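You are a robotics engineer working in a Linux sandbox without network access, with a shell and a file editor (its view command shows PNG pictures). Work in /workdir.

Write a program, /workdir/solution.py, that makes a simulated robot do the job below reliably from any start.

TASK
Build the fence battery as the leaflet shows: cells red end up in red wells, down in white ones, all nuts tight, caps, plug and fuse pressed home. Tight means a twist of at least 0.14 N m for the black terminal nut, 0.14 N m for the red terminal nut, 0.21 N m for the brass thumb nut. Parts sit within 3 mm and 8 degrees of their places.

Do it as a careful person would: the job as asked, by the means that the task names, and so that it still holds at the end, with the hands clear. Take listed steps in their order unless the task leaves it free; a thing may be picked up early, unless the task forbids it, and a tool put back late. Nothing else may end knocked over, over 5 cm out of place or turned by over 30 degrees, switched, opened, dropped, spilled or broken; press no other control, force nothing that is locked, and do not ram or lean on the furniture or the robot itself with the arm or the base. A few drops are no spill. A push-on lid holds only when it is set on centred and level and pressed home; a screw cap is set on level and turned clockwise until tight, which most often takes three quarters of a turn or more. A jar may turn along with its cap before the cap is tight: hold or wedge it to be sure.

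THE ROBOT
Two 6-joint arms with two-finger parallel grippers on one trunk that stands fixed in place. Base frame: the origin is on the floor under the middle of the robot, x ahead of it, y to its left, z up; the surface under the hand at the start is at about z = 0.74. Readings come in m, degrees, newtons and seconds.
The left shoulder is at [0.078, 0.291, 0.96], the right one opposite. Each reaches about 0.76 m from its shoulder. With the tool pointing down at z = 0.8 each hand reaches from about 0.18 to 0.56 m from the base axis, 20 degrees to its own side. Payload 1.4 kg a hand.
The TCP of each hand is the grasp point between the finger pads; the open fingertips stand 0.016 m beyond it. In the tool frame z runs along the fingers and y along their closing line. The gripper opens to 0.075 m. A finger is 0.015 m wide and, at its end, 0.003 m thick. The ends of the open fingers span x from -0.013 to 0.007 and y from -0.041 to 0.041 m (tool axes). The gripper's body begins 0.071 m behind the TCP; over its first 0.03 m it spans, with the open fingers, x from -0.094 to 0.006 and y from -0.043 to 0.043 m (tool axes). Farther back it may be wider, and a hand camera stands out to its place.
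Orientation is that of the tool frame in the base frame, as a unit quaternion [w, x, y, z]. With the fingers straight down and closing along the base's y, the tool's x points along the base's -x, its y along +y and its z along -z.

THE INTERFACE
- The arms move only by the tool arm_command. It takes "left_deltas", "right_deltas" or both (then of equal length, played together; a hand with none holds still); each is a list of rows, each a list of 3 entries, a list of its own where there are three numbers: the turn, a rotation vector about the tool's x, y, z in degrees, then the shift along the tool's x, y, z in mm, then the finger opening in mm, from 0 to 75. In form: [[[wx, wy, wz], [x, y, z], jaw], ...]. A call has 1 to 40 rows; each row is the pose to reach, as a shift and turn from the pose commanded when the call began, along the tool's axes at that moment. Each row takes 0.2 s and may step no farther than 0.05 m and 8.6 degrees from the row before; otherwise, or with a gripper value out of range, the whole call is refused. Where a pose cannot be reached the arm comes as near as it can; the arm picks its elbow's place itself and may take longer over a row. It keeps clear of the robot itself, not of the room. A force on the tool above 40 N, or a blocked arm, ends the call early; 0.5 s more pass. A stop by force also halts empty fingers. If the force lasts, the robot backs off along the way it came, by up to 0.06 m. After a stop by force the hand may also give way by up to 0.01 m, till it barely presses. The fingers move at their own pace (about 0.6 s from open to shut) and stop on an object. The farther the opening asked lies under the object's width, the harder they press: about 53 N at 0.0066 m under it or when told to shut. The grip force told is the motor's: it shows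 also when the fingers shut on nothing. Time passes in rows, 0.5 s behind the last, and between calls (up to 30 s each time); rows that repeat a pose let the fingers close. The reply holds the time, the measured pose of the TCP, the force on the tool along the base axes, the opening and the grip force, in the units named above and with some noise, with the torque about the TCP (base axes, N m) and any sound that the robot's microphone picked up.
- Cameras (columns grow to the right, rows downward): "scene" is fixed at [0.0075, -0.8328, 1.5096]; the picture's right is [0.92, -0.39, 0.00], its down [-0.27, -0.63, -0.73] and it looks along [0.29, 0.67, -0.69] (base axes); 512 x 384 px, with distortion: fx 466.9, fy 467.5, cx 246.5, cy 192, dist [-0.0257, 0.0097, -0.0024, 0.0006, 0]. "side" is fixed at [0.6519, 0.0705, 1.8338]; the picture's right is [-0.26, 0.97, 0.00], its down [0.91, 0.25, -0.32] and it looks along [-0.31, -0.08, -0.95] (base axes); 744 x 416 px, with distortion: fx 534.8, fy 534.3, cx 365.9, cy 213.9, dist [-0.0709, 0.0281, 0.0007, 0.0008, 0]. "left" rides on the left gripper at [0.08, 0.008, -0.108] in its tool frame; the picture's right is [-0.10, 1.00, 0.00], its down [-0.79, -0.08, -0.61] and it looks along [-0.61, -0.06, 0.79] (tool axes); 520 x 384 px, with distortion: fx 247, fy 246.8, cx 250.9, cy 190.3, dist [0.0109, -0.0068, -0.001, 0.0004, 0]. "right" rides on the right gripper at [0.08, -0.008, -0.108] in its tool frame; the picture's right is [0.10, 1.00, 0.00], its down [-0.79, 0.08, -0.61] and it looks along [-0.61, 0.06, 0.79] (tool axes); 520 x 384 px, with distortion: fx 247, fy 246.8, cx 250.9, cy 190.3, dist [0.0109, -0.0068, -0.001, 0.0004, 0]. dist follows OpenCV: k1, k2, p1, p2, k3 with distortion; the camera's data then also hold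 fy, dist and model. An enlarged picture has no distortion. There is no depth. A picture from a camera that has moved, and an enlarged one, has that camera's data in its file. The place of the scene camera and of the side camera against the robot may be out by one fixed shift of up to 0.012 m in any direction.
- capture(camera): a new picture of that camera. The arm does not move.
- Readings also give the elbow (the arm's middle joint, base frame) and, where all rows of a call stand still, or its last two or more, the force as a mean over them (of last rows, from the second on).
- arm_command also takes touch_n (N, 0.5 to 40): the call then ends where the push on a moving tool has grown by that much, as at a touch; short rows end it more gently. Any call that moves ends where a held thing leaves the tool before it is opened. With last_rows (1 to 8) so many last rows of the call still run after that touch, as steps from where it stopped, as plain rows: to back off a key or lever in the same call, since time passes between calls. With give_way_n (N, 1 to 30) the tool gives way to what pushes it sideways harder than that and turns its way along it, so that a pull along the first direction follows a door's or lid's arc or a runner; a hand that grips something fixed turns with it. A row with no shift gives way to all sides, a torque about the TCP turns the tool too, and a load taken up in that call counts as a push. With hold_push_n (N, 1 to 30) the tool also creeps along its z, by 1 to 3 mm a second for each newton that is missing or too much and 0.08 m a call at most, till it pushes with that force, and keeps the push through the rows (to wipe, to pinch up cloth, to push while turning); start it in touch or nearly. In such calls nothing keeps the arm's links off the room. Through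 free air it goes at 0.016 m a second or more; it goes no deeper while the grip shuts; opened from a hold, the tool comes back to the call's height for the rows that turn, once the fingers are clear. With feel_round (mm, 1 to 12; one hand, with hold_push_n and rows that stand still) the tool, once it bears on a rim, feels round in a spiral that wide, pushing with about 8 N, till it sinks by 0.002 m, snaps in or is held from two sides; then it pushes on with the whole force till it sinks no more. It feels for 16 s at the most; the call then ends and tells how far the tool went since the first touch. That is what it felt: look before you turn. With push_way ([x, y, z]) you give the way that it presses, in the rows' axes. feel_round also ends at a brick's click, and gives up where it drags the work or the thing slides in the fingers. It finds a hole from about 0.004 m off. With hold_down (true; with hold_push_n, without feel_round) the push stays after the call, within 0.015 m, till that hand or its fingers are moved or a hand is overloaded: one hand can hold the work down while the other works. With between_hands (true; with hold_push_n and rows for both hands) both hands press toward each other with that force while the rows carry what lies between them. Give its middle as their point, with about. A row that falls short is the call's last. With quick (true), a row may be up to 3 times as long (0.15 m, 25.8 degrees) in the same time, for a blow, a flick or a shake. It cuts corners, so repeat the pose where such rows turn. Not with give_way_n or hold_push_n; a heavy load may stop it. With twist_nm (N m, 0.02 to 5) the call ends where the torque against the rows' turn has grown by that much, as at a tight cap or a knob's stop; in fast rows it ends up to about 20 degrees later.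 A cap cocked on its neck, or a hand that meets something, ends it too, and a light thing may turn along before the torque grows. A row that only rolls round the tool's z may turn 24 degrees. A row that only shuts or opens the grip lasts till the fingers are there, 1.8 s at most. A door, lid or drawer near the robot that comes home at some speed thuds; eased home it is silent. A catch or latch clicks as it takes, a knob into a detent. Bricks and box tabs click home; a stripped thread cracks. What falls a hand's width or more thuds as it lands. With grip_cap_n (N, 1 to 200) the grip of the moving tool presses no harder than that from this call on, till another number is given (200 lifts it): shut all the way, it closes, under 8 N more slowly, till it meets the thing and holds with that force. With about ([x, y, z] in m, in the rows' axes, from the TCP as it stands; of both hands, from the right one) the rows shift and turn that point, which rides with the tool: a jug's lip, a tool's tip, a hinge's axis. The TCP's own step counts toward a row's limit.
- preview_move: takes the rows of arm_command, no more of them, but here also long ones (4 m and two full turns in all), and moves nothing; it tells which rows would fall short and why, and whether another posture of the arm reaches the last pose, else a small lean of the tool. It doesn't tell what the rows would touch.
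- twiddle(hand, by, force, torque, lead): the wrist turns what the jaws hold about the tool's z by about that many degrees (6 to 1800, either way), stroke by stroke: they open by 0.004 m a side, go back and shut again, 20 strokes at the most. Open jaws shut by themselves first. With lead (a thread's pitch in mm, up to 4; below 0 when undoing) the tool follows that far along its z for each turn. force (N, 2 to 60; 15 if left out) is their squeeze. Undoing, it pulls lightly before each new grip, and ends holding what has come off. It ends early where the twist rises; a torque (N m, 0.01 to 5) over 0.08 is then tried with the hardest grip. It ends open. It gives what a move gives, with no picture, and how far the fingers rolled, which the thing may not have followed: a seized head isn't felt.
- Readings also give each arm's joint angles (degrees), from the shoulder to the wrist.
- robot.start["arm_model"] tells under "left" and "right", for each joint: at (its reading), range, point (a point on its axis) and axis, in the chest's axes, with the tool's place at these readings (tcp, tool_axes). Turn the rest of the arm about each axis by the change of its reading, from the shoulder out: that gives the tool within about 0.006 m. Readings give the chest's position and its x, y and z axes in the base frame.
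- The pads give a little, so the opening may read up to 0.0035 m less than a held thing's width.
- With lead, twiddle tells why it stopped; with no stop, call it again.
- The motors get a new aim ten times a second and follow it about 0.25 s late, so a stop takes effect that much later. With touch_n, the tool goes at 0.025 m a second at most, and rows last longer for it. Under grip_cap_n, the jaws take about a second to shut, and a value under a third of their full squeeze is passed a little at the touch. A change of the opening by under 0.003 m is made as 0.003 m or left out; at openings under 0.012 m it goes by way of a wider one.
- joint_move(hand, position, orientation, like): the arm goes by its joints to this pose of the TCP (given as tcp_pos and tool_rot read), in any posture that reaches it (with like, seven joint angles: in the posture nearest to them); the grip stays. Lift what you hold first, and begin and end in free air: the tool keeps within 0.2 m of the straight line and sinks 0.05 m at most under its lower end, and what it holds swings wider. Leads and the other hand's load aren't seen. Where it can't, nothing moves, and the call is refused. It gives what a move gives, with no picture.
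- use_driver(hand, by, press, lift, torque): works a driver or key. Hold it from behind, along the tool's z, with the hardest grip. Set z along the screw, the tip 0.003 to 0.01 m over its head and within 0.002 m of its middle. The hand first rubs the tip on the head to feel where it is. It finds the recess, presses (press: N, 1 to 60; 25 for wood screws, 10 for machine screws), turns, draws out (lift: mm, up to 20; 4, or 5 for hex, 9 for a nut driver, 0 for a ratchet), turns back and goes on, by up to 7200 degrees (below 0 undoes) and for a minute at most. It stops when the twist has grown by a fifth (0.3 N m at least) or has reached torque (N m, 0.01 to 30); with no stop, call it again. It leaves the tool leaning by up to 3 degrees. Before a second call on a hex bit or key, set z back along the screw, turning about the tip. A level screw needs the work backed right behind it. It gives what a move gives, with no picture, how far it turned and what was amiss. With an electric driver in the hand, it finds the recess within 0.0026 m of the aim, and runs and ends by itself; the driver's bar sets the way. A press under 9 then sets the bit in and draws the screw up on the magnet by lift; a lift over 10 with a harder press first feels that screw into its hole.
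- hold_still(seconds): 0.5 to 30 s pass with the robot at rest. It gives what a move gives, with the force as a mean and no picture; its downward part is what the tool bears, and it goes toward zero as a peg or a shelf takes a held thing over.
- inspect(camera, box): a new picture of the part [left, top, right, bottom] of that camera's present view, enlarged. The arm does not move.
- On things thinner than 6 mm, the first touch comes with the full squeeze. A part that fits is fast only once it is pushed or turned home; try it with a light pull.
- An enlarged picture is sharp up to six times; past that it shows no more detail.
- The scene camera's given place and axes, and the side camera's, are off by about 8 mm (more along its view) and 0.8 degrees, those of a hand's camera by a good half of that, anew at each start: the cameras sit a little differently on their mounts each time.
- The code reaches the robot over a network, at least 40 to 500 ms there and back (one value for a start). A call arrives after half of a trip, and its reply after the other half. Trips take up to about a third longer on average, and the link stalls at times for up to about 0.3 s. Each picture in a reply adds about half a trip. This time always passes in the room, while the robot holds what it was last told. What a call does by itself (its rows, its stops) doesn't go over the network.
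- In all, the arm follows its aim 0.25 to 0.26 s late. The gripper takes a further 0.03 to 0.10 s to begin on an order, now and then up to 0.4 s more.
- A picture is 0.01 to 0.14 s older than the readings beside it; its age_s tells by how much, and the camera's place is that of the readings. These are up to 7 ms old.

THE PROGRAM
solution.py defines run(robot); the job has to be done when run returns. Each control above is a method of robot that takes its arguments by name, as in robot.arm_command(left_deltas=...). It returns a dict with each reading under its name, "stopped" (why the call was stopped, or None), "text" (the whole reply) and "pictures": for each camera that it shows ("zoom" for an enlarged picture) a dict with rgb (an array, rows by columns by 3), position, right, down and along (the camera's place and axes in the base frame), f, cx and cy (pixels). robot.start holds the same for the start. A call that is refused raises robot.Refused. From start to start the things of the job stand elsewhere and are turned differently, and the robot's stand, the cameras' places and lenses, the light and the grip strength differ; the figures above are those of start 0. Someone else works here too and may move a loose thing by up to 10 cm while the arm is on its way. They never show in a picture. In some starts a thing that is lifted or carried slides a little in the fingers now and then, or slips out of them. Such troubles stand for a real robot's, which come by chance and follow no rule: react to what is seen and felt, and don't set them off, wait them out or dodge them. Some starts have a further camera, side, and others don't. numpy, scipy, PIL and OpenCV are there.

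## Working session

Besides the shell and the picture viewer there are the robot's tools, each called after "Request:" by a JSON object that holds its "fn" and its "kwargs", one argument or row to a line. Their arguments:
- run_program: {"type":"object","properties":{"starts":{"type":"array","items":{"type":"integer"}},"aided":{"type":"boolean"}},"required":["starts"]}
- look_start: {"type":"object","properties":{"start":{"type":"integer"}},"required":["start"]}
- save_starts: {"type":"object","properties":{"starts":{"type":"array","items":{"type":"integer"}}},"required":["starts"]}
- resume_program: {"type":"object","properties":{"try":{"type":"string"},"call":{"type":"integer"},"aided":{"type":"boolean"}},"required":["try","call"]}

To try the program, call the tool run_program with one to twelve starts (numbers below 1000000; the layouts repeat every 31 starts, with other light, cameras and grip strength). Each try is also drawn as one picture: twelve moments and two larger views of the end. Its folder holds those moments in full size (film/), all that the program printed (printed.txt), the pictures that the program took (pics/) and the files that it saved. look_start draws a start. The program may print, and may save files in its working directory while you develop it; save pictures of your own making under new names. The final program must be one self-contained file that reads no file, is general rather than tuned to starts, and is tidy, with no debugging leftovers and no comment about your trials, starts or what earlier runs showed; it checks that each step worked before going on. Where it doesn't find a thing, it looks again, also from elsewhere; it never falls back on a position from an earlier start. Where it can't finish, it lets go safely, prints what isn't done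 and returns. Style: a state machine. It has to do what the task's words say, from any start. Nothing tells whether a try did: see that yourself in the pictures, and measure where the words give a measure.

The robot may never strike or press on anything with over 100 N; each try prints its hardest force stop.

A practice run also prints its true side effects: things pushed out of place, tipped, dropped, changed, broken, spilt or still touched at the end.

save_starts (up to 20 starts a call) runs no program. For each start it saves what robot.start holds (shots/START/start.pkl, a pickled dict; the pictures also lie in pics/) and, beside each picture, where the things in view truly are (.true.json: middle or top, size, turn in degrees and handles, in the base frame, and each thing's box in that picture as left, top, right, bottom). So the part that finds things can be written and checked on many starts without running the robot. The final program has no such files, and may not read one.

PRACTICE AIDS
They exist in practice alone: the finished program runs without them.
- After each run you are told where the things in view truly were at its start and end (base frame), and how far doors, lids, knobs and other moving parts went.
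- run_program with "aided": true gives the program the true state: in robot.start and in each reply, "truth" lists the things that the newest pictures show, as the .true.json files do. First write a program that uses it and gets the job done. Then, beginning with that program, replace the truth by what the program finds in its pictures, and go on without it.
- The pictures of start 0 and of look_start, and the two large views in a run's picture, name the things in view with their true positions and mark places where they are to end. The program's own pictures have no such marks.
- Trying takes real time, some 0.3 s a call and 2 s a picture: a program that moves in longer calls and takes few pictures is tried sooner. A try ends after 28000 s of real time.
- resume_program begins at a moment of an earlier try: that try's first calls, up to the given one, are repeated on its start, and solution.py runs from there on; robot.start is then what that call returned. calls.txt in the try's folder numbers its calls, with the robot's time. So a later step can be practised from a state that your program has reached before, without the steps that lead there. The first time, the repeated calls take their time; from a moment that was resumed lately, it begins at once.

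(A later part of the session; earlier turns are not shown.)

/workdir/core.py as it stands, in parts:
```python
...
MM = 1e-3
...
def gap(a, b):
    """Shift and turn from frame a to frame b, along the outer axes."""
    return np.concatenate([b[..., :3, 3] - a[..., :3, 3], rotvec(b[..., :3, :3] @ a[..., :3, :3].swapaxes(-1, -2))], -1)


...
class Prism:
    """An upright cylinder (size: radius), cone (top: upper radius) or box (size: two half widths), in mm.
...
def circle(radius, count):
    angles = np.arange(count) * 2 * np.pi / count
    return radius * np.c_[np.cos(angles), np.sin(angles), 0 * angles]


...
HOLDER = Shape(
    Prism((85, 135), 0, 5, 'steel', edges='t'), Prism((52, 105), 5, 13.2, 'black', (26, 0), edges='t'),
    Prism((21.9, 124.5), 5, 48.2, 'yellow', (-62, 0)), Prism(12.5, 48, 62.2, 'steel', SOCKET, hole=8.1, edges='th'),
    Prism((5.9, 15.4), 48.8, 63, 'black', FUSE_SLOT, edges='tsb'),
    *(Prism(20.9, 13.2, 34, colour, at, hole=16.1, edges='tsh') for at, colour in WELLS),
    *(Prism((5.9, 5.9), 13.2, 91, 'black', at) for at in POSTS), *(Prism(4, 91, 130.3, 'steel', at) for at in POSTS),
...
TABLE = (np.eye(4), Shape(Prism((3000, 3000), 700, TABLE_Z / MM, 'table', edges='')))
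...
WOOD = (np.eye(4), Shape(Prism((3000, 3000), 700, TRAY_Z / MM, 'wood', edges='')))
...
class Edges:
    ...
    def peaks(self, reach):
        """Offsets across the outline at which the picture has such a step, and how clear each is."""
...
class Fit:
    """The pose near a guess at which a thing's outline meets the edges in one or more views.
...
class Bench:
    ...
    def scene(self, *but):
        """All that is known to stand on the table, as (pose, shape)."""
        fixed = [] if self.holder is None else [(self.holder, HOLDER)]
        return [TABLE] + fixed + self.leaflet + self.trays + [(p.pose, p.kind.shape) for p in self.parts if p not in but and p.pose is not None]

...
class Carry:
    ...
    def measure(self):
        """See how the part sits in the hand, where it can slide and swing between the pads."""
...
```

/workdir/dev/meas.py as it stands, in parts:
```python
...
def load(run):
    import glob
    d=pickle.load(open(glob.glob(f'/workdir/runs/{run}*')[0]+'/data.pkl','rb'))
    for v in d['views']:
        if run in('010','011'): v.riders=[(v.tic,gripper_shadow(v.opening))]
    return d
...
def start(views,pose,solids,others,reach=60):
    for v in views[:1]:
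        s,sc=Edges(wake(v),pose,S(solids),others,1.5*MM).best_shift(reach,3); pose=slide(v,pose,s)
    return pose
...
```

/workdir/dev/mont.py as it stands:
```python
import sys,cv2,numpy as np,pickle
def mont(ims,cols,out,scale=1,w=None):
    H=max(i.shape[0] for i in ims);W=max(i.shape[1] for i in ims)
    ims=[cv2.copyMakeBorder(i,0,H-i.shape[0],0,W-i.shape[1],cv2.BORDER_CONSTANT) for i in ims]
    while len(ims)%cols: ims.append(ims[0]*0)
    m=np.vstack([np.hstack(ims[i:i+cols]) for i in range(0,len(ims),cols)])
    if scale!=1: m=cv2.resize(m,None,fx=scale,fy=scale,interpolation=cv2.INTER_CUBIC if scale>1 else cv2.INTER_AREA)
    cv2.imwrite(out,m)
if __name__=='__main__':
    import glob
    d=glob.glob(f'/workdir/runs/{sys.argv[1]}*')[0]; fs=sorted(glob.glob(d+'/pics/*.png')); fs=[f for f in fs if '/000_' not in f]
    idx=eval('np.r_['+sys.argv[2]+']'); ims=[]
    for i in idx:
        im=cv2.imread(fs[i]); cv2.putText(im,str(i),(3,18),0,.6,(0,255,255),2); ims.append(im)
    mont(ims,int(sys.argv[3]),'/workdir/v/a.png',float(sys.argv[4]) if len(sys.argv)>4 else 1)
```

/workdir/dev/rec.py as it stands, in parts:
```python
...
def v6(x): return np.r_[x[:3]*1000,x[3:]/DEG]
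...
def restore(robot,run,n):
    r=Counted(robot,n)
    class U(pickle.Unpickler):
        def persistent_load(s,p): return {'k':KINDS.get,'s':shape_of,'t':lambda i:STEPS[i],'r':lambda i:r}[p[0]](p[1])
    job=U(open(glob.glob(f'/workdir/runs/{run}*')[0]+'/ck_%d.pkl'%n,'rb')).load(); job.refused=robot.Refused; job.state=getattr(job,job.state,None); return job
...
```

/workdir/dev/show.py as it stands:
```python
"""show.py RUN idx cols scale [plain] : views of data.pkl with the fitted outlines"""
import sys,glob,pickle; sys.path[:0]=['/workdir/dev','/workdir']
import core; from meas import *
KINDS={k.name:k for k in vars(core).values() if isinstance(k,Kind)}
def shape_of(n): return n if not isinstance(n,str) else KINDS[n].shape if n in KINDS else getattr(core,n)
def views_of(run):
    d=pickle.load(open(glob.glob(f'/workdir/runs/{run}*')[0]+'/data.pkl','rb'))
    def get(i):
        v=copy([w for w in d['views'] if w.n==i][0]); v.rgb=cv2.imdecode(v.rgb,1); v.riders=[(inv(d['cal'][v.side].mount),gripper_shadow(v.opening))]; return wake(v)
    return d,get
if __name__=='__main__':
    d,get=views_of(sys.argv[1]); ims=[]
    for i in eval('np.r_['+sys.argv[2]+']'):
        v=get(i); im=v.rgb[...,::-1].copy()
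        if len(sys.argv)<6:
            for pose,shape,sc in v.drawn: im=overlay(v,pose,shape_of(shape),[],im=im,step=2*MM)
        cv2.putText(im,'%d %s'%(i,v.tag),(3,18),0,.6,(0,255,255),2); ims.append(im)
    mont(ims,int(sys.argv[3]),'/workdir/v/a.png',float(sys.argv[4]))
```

```bash
cd /workdir && ls runs | tail -8; tail -90 runs/031_start5/log.txt | cut -c1-220; ls runs/031_start5 | head -80; tail -5 runs/031_start5/calls.txt | cut -c1-300
```

```text
025_start8
026_start3
026_start5
027_start5
028_start5
029_start5
030_start5
031_start5
  shut 26.7 41N [-0.6 -0.1  0.1 -0.   0.1 -0.1]
  TURN h 5.1 ang 188 tw -0.05 [-0.5 -0.2  4.4  0.4  0.4] F [ 0.9 -0.2  0.1] open 26.7 drift [ 1.4 -0.9  1.4]
== run_down brass thumb nut call 634 t 1478 cpu 7
  holder 35 0.68 n787 [-0.1  0.5 -0.2  0.1  0.   0.1]
  sight 36 0.62 (fit 0.67) [-0.3  0.  -0.2 -0.1 -0.1 -0. ]
  RESTING [-0.1 -0.5  4.8 -0.1 -0.1 -0.1]
  shut 27.0 40N [-1.3 -0.3 -0.1 -0.1  0.3  0. ]
  TURN h 4.8 ang 188 tw -0.04 [-0.3 -0.7  4.   0.3  0.5] F [3.1 0.5 0.2] open 27.0 drift [ 1.8 -1.1  1.5]
== run_down brass thumb nut call 639 t 1492 cpu 7
  holder 37 0.70 n742 [-0.1  0.1 -0.2  0.2  0.1  0.1]
  sight 38 0.65 (fit 0.71) [-0.3 -0.3 -0.7 -0.1 -0.1 -0. ]
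  RESTING [-0.2 -0.5  4.  -0.2 -0.1 -0.1]
  shut 26.7 41N [-0.3  0.3  0.1  0.   0.1  0. ]
  TURN h 4.0 ang 187 tw -0.03 [-0.5 -0.6  3.2  0.8  0.6] F [ 2.6  0.3 -0.6] open 26.4 drift [ 1.6 -1.3  1.2]
== run_down brass thumb nut call 644 t 1507 cpu 7
  holder 39 0.71 n786 [-0.2  0.5 -0.3  0.1  0.1  0. ]
  sight 40 0.63 (fit 0.68) [-0.4  0.1 -0.8 -0.1 -0.1 -0. ]
  RESTING [-0.3 -0.4  3.3 -0.1 -0.1 -0. ]
  shut 26.4 41N [-0.3 -0.   0.1 -0.   0.1 -0.1]
  TURN h 3.3 ang 188 tw -0.08 [-0.2 -0.8  2.7  0.8  0.8] F [ 0.2 -1.1  0.3] open 26.4 drift [ 1.6 -1.8  1.8]
== run_down brass thumb nut call 649 t 1522 cpu 8
  holder 41 0.71 n783 [ 0.1 -1.2 -0.4  0.1  0.1 -0.2]
  sight 42 0.63 (fit 0.59) [-0.1 -1.4 -1.  -0.1 -0.1 -0. ]
  RESTING [-0.2 -0.1  2.4 -0.1 -0.1  0.2]
  shut 27.0 41N [-1.6 -0.1 -0.  -0.1  0.4  0.1]
  TURN h 2.4 ang 188 tw -0.06 [-0.   0.1  1.7 -0.1  0.1] F [4.1 1.1 0.6] open 27.0 drift [ 1.9 -0.8  1.9]
== run_down brass thumb nut call 654 t 1536 cpu 8
  holder 43 0.70 n773 [-0.1  0.8 -0.4  0.1  0.   0.1]
  sight 44 0.66 (fit 0.72) [-0.3  0.5 -0.5 -0.1 -0.1 -0. ]
  RESTING [-0.2 -0.3  1.9 -0.1 -0.1 -0.1]
  shut 26.7 41N [ 0.3 -0.2 -0.  -0.  -0.  -0. ]
  TURN h 1.9 ang 188 tw -0.07 [-0.1 -1.2  1.4  1.1  0.9] F [-1.8 -0.2  0.1] open 27.0 drift [ 1.7 -1.5  1.8]
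== run_down brass thumb nut call 659 t 1554 cpu 8
  holder 45 0.69 n786 [ 0.3 -1.  -0.2  0.1  0.1 -0.2]
  sight 46 0.68 (fit 0.71) [ 0.  -1.2 -0.6 -0.1 -0.1 -0. ]
  RESTING [-0.3 -0.2  1.1 -0.1 -0.1  0.2]
  shut 26.4 40N [-1.7 -0.1 -0.2 -0.1  0.3  0.1]
    ! 663 1563.7 ['stopped in row 18 (right hand): the torque grew by the amount asked; the commanded pose is now the measured one']
  TURN h 1.1 ang 118 tw inf [-0.7  1.3  0.9 -0.5 -0. ] F [-0.4  0.2 -0.7] open 26.1 drift [ 2.1 -0.8  2.1]
== tighten brass thumb nut call 664 t 1569 cpu 9
  holder 47 0.70 n744 [-0.3  0.  -0.3  0.2  0.   0.1]
  sight 48 0.63 (fit 0.68) [-0.4 -0.3 -0.3 -0.1 -0.1 -0. ]
  RESTING [-0.1 -0.4  0.9 -0.1 -0.1 -0.1]
  shut 26.4 41N [ 1.2  1.4  0.1  0.1 -0.3  0.3]
  TURN h 0.9 ang 22 tw 0.53 [-0.5  0.3  0.7  0.3 -1. ] F [-0.1 -0.2  0.6] open 26.4 drift [ 1.2 -1.8  2.1]
  glide [-0.7 -1.   0.8  0.1 -0.2  2. ] F [0.1 0.2 0.1]
== check brass thumb nut call 672 t 1587 cpu 9
  holder 49 0.70 n843 [ 0.1  0.1 -0.1  0.2  0.   0. ]
  sight 50 0.64 (fit 0.68) [ 0.  -0.3  0.4 -0.2 -0.1 -0. ]
  RESTING [-0.  -0.4  1.  -0.2 -0.1 -0. ]
== choose guard call 674 t 1587 cpu 9
== approach guard call 674 t 1587 cpu 9
  plan guard right final cost 0.3 tilt 10 open 34 rel 28 head -1>8 sweep 0 hold 7.2
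  sight 51 0.76 (fit 0.76) [ 3.2  3.1  0.5 -0.3 -0.1 -0.1]
== grasp guard call 676 t 1595 cpu 10
  glide [ 9.7  3.2  9.8 -0.2 -0.8  2. ] F [-1.8 -0.1 -0.1]
  sight 52 0.78 (fit 0.78) [-0.4 -1.3 -0.3  0.1 -0.1 -0.1]
  shut 15.4 52N [ 0.2 -0.1  0.  -0.1 -0.   0. ]
  glide [ 7.   3.5  4.6 -0.1 -0.2  1.9] F [ 3.  -1.4 -0.9]
  inhand 53 0.77 0.77 n578 [ 0.3  0.1 -0.3 -0.3 -0.1  0.8] y 0.1 open 15.4
== insert guard call 685 t 1620 cpu 11
  holder 54 0.50 n170 [ 0.5  0.5  2.  -0.   0.   0. ]
  inhand 55 0.69 0.69 n568 [-0.2 -0.1  0.2  0.1 -0.2 -0.2] y 0.0 open 15.4
  AIM [-3.7 -2.4 38.9  0.2 -0.4  2.2] F [1.5 0.5 0.5]
  holder 56 0.49 0.49 n201 [-0.2 -0.3  1.4 -0.   0.   0. ]
  inhand 57 0.60 0.60 n574 [-0.4 -0.2  1.5  0.  -5.1 -0.7] y -0.2 open 15.1
  AIM [-2.1 -1.6 26.2  0.9 -5.3  2.4] F [ 1.   1.2 -1.2]
  holder 58 0.46 0.45 n216 [-0.8  0.6  1.  -0.2 -0.   0.5]
  inhand 59 0.57 0.57 n566 [ 0.2  0.  -0.5 -0.1  0.1 -0. ] y -0.2 open 15.1
  AIM [-1.1 -1.4 13.1  0.4 -0.2  1. ] F [ 0.1 -0.5 -2.2]
== seat guard call 697 t 1645 cpu 14
  holder 60 0.46 0.46 n232 [-0.4  0.4  2.1  0.1 -0.1 -0.1]
  inhand 61 0.69 0.69 n551 [-0.   0.1  0.2 -0.1 -0.1  0.1] y -0.1 open 15.1
  AIM [-0.8 -1.2 -1.4  0.1 -0.5  1.2] F [ 1.  -0.1  1.1]
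== release guard call 700 t 1651 cpu 15
  glide [-3.9 -1.7  1.3  0.1 -0.2  1.8] F [1.  0.  0.2]
== check guard call 703 t 1660 cpu 15
  holder 62 0.50 0.49 n210 [ 0.6 -0.8  2.4  0.1 -0.2 -0.2]
  sight 63 0.66 (fit 0.68) [ 0.6 -0.3  0.1  0.  -0.3 -0.2]
  RESTING [-0.8 -0.7 -1.5  0.1 -0.7  1.1]
== choose white cap call 705 t 1660 cpu 16
== approach white cap call 705 t 1660 cpu 16
  plan white cap right final cost 1.6 tilt 10 open 38 rel 32 head -50>28 sweep 0 hold 3.2
  sight 64 0.41 (fit 0.65) [ 2.9  3.4 -1.   0.1  0.1  0. ]
== grasp white cap call 707 t 1668 cpu 17
  glide [11.7 -3.2  4.3 -0.4 -0.4  2. ] F [-0.7  1.   0.2]
  sight 65 0.25 (fit 0.70) [-1.1 -0.5  0.1 -0.   0.  -0. ]
  shut 0.0 37N [ 0.1 -0.   0.  -0.   0.   0.1]
TROUBLE the fingers did not close on the white cap as they should
== recover white cap call 714 t 1687 cpu 17
calls.txt
ck_533.pkl
ck_541.pkl
ck_546.pkl
ck_556.pkl
ck_558.pkl
ck_561.pkl
ck_570.pkl
ck_591.pkl
ck_592.pkl
ck_595.pkl
ck_602.pkl
ck_607.pkl
ck_614.pkl
ck_619.pkl
ck_624.pkl
ck_629.pkl
ck_634.pkl
ck_639.pkl
ck_644.pkl
ck_649.pkl
ck_654.pkl
ck_659.pkl
ck_664.pkl
ck_672.pkl
ck_674.pkl
ck_676.pkl
ck_685.pkl
ck_697.pkl
ck_700.pkl
ck_703.pkl
ck_705.pkl
ck_707.pkl
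ck_714.pkl
data.pkl
film
film.png
log.txt
pics
printed.txt
solution.py
710 1679.1 s arm_command
711 1679.4 s inspect
712 1682.7 s arm_command
713 1685.7 s arm_command
714 1687.4 s arm_command
```

```bash
cd /workdir && python3 - <<'E'
import pickle
d=pickle.load(open('shots/0/start.pkl','rb'))
print(d.keys())
print(d['text'][:3000])
print(d['arm_model']['left'])
E
nproc; free -g
```

```text
dict_keys(['stopped', 'text', 'time', 'left_tcp_pos', 'left_tool_rot', 'left_force', 'left_ft_torque', 'left_opening', 'left_gripper_force', 'left_joint angles', 'left_elbow', 'right_tcp_pos', 'right_tool_rot', 'right_force', 'right_ft_torque', 'right_opening', 'right_gripper_force', 'right_joint angles', 'right_elbow', 'chest position', 'chest axes', 'pictures', 'arm_model'])
time: 0.0
left_tcp_pos: [0.2962, 0.1524, 1.0267]
left_tool_rot: [-0.004, 0.003, 1.0, -0.005]
left_force: [-0.2, 1.2, -0.5]
left_ft_torque: [-0.02, -0.02, 0.01]
left_opening: 0.075
left_gripper_force: 0.0
left_joint angles: [27.5, 10.9, 0.0, 82.0, 87.2, 89.3, 27.1]
left_elbow: [0.122, 0.2679, 1.2191]
right_tcp_pos: [0.2548, -0.0877, 1.0142]
right_tool_rot: [-0.007, -0.007, 1.0, 0.002]
right_force: [0.5, -0.8, 0.1]
right_ft_torque: [0.04, 0.0, -0.01]
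right_opening: 0.075
right_gripper_force: 0.1
right_joint angles: [41.4, 11.4, 0.0, 84.3, 84.8, 89.4, 40.6]
right_elbow: [0.114, -0.252, 1.2189]
chest position: [0.0, -0.0, 0.9602]
chest axes: [[1.0, 0.0004, 0.0], [-0.0004, 1.0, 0.0], [0.0, 0.0, 1.0]]
{'at': [27.48, 10.86, 0.0, 82.05, 87.21, 89.32, 27.14], 'range': [[-148.0, 173.0], [-88.0, 118.0], [0.0, 0.0], [2.0, 175.0], [-88.0, 88.0], [2.0, 178.0], [-118.0, 118.0]], 'point': [[0.06, 0.3, -0.0409], [0.0777, 0.2907, 0.0], [0.0777, 0.2907, 0.0], [0.1219, 0.2678, 0.2593], [0.3416, 0.1535, 0.3068], [0.3766, 0.1353, 0.2327], [0.3413, 0.1532, 0.1975]], 'axis': [[0.0, 0.0, -1.0], [0.4615, 0.8871, 0.0], [0.0, 0.0, 0.0], [0.4615, 0.8871, 0.0], [0.4615, 0.8871, 0.0], [0.8871, -0.4615, -0.002], [0.0073, 0.0096, 0.9999]], 'slides': [False, False, False, False, False, False, False], 'tcp': [0.2963, 0.1522, 0.0668], 'tool_axes': [[-1.0, 0.006, 0.0072], [0.006, 0.9999, -0.0097], [-0.0073, -0.0096, -0.9999]]}
2
               total        used        free      shared  buff/cache   available
Mem:               3           0           3           0           0           3
Swap:              0           0           0
```

```bash
cd /workdir && python3 dev/show.py 031 49,60,62,63 2 1.0
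```

```text
(no output)
```

View /workdir/v/a.png

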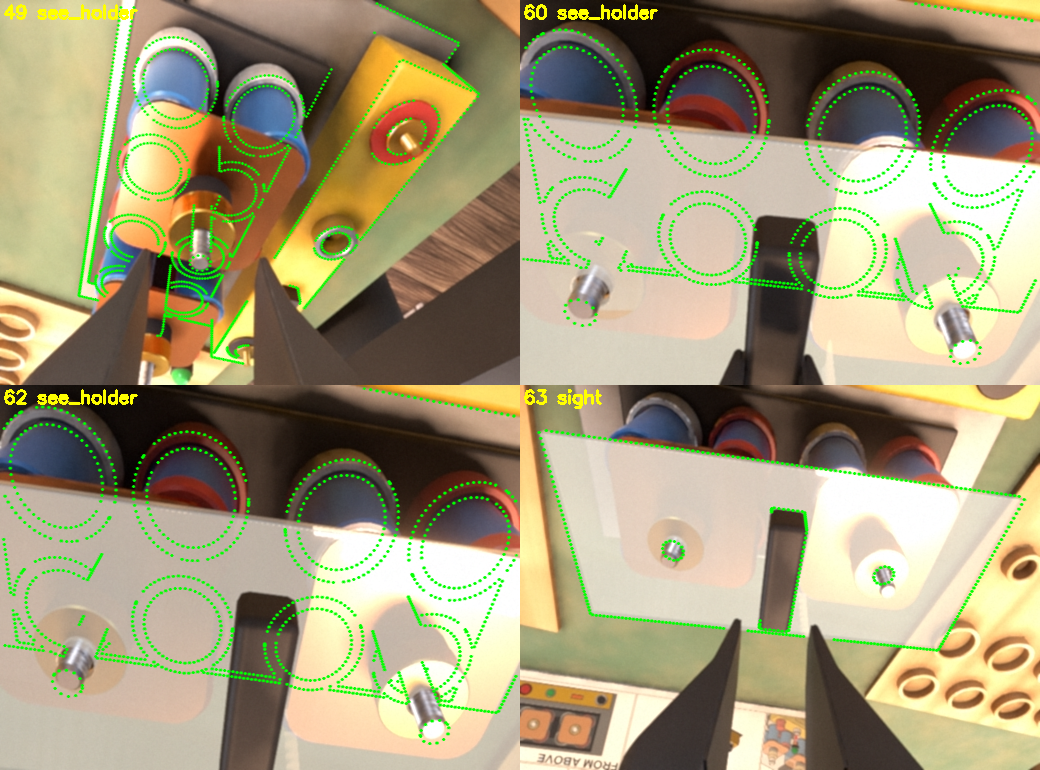

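```bash
cd /workdir && cat dev/meas.py | head -60; cat dev/t_fit.py | head -40
```

```text
"""multi-view measurement of a model: per solid (radius/half widths, top radius, z0, z1, hole)"""
import sys,pickle,copy; sys.path[:0]=['/workdir','/workdir/dev']
from core import *
from mont import mont
np.set_printoptions(precision=2,suppress=True,linewidth=200)
CUR=[]
S=lambda s:s if isinstance(s,Shape) else Shape(*s)
def load(run):
    import glob
    d=pickle.load(open(glob.glob(f'/workdir/runs/{run}*')[0]+'/data.pkl','rb'))
    for v in d['views']:
        if run in('010','011'): v.riders=[(v.tic,gripper_shadow(v.opening))]
    return d
def wake(v):
    if v.smooth is None: v.smooth=cv2.GaussianBlur(v.rgb.astype(np.float32),(0,0),.8)
    v.tones=tones(v.smooth)
    return v
def overlay(v,pose,solids,others=(),step=1*MM,allpts=False,scale=1,col=(0,255,0),im=None):
    if im is None: im=cv2.resize(v.rgb[...,::-1].copy(),None,fx=scale,fy=scale,interpolation=cv2.INTER_CUBIC)
    if allpts:
        for s in S(solids).solids:
            for p,_ in s.outline(apply(inv(pose),v.pose[:3,3]),step):
                for u in v.pixels(apply(pose,p)): cv2.circle(im,tuple(np.int32((u*scale+(scale-1)/2)*16)),8,(255,0,255),-1,cv2.LINE_AA,4)
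    for u in Edges(v,pose,S(solids),list(others),step).uv: cv2.circle(im,tuple(np.int32((u*scale+(scale-1)/2)*16)),12,col,-1,cv2.LINE_AA,4)
    return im
def measure(views,pose,make,p0,free,others,spread,reaches=(14,8,5,4,3,3),step=1*MM,cam=(.4*MM,.08*DEG),ps=1.):
    """make(**p)->solids; free: names"""
    p=dict(p0); views=[copy.copy(wake(v)) for v in views]; n=len(views); nf=len(free)
    tot=np.zeros(6+nf+6*n); sp=np.r_[spread,[ps]*nf,np.tile([cam[0]]*3+[cam[1]]*3,n)]
    for reach in reaches:
        J=[];PL=[];WT=[]
        for i,v in enumerate(views):
            global CUR; CUR[:]=[v]; solids=make(**p)
            e=Edges(v,pose,S(solids),others,step)
            if not len(e): continue
            j=np.zeros((len(e),len(tot))); j[:,:6]=e.slopes(); eye=apply(inv(pose),v.pose[:3,3])
            base=np.concatenate([q for s in solids for q,_ in s.outline(eye,step)])
            idx=np.array([np.abs(base-q).sum(1).argmin() for q in e.points])
            for k,name in enumerate(free):
                for h in(1e-3,-1e-3):
                    b2=np.concatenate([q for s in make(**{**p,name:p[name]+h}) for q,_ in s.outline(eye,step)])
                    if len(b2)==len(base): break
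                else: continue
                j[:,6+k]=((v.pixels(apply(pose,b2[idx]))-e.uv)*e.normal).sum(1)/h
            for k,x in enumerate(np.eye(6)*1e-5):
                v2=copy.copy(v); v2.pose=v.pose@screw(x); j[:,6+nf+6*i+k]=((v2.pixels(apply(pose,e.points))-e.uv)*e.normal).sum(1)/1e-5
            pl,wt=e.peaks(reach); J.append(j);PL.append(pl);WT.append(wt)
        J,PL,WT=map(np.concatenate,(J,PL,WT)); x=np.zeros(len(tot)); prior=np.diag(1/sp**2)
        for blur in np.geomspace(reach*.6,max(.6,reach*.15),8):
            w=WT*np.exp(-.5*((PL-(J@x)[:,None])/blur)**2); t=w.sum(1); f=t/(t+.15); W=J.T*f/(blur**2+.3); H=W@J+prior
            x=np.linalg.solve(H,W@((w*PL).sum(1)/(t+1e-9))-prior@tot)
        tot+=x; pose=pose@screw(x[:6])
        for k,name in enumerate(free): p[name]+=x[6+k]
        for i,v in enumerate(views): v.pose=v.pose@screw(x[6+nf+6*i:12+nf+6*i])
    sd=np.sqrt(np.diag(np.linalg.inv(H)))[6:6+nf]
    print('score %.2f'%f.mean(),' '.join('%s=%.2f(%.2f)'%(k,p[k],s) for k,s in zip(free,sd)),'pos',pose[:3,3]*1000,'lean %.1f'%(lean_of(pose)/DEG))
    return p,pose,views
def start(views,pose,solids,others,reach=60):
    for v in views[:1]:
        s,sc=Edges(wake(v),pose,S(solids),others,1.5*MM).best_shift(reach,3); pose=slide(v,pose,s)
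from show import *
for run in sys.argv[1:]:
    d,get=views_of(run)
    for w in d['views']:
        if w.tag not in('sight','measure'): continue
        v=get(w.n); pose,name,sc=v.drawn[-1]
        if name not in KINDS: continue
        k=KINDS[name]; others=[TABLE,WOOD] 
        f=Fit([v],pose,k.shape,others,[.0015]*3+[.04,.04,.04 if k.sides else 1e-5],2*MM,1.2*MM); F=Faces(v,f.pose,k.shape,others)
        per={n:round(float(LOOKS[n](*v.sample(v.smooth,v.pixels(apply(f.pose,F.points[F.paint==n]))[None])[0].T).mean()),2) for n in set(F.paint)}
        print(w.n,w.tag,name[:14],'%.2f > %.2f n%d'%(sc,f.score,f.count),'shown %.2f'%F.shown,per,(gap(pose,f.pose)[:3]*1000).round(1))
```

```bash
cd /workdir && cat > dev/t_hold.py <<'E'
from show import *
import os; os.chdir('/tmp')
import rec
class R: 
    start=None; Refused=Exception
def job_at(run,n): return rec.restore(R,run,n)
def edges_image(v,fit,scale=2,reach=4):
    im=cv2.resize(v.rgb[...,::-1].copy(),None,fx=scale,fy=scale,interpolation=cv2.INTER_CUBIC)
    e=fit.edges[0]; pl,wt=e.peaks(reach)
    for u,n,p,w in zip(e.uv,e.normal,pl,wt):
        P=lambda u:tuple(np.int32((u*scale+(scale-1)/2)*16))
        cv2.circle(im,P(u),20,(0,255,0),-1,cv2.LINE_AA,4)
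        if w.max()>.2: cv2.circle(im,P(u+n*p[w.argmax()]),16,(255,0,255),-1,cv2.LINE_AA,4)
    return im
if __name__=='__main__':
    d,get=views_of('031'); job=job_at('031',703); b=job.bench; v=get(62)
    others=b.scene()[2:]
    for sz in(.002,.0007):
        fit=Fit([v],b.holder,HOLDER,others,[.002,.002,sz,.004,.004,.01],4*MM,2*MM); print(fit.score,fit.count,rec.v6(gap(b.holder,fit.pose)))
    cv2.imwrite('/workdir/v/a.png',edges_image(v,fit))
E
python3 dev/t_hold.py
```

```text
0.4989904260571487 209 [ 1.  -0.5  2.3  0.1 -0.2 -0.2]
0.5033896297154062 186 [ 1.1 -0.9  0.  -0.1 -0.1  0. ]
```

View /workdir/v/a.png

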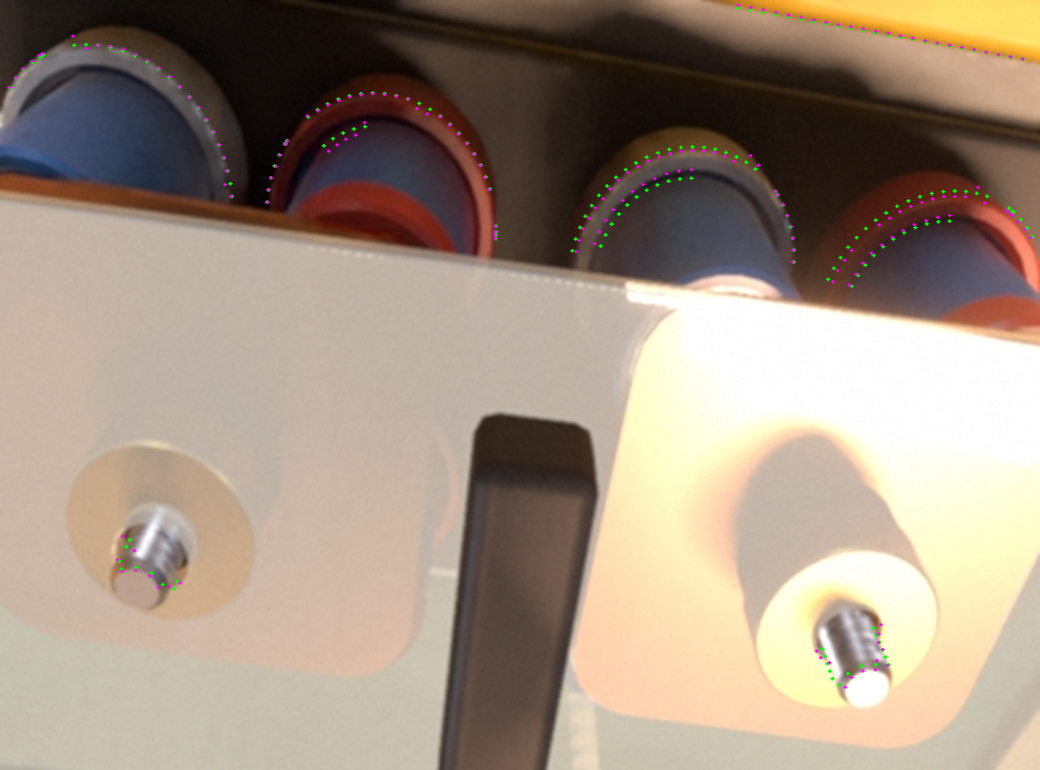

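```bash
cd /workdir && cat > dev/m_guard.py <<'E'
from show import *
d,get=views_of('031')
def make(hx,hy,top,gx,gy,t): return [Prism((gx,gy),0,t,'glass',edges='t'),Prism((hx,hy),t,top,'black',edges='tsb')]
p0=dict(hx=26,hy=7.6,top=24,gx=44,gy=100,t=4)
for ids in([51,52],[63],[53],[55]):
    vs=[get(i) for i in ids]; pose=vs[-1].drawn[-1][0]
    measure(vs,pose,make,p0,['hx','hy','top'],[TABLE,WOOD],[.002]*3+[.02]*3,reaches=(6,5,4,3,3))
E
cd dev && python3 m_guard.py; cd .. ; python3 dev/show.py 031 51,52,53,55 2 1.0
```

```text
Traceback (most recent call last):
  File "/workdir/dev/m_guard.py", line 7, in <module>
    measure(vs,pose,make,p0,['hx','hy','top'],[TABLE,WOOD],[.002]*3+[.02]*3,reaches=(6,5,4,3,3))
    ~~~~~~~^^^^^^^^^^^^^^^^^^^^^^^^^^^^^^^^^^^^^^^^^^^^^^^^^^^^^^^^^^^^^^^^^^^^^^^^^^^^^^^^^^^^^
  File "/workdir/dev/meas.py", line 28, in measure
    p=dict(p0); views=[copy.copy(wake(v)) for v in views]; n=len(views); nf=len(free)
                       ^^^^^^^^^
AttributeError: 'function' object has no attribute 'copy'
```

```bash
cd /workdir && sed -i 's/copy\.copy(/copy(/g' dev/meas.py && cd dev && python3 m_guard.py
```

```text
score 0.78 hx=26.06(0.08) hy=7.42(0.03) top=24.13(0.15) pos [ 491.66 -488.38  759.65] lean 1.0
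score 0.70 hx=25.41(0.10) hy=7.07(0.07) top=25.70(0.22) pos [ 347.67 -181.99  855.86] lean 1.4
score 0.67 hx=25.46(0.12) hy=7.43(0.04) top=24.67(0.21) pos [ 497.51 -482.84  794.46] lean 1.5
score 0.65 hx=24.76(0.12) hy=7.33(0.04) top=25.86(0.21) pos [ 344.72 -183.66  896.19] lean 1.2
```

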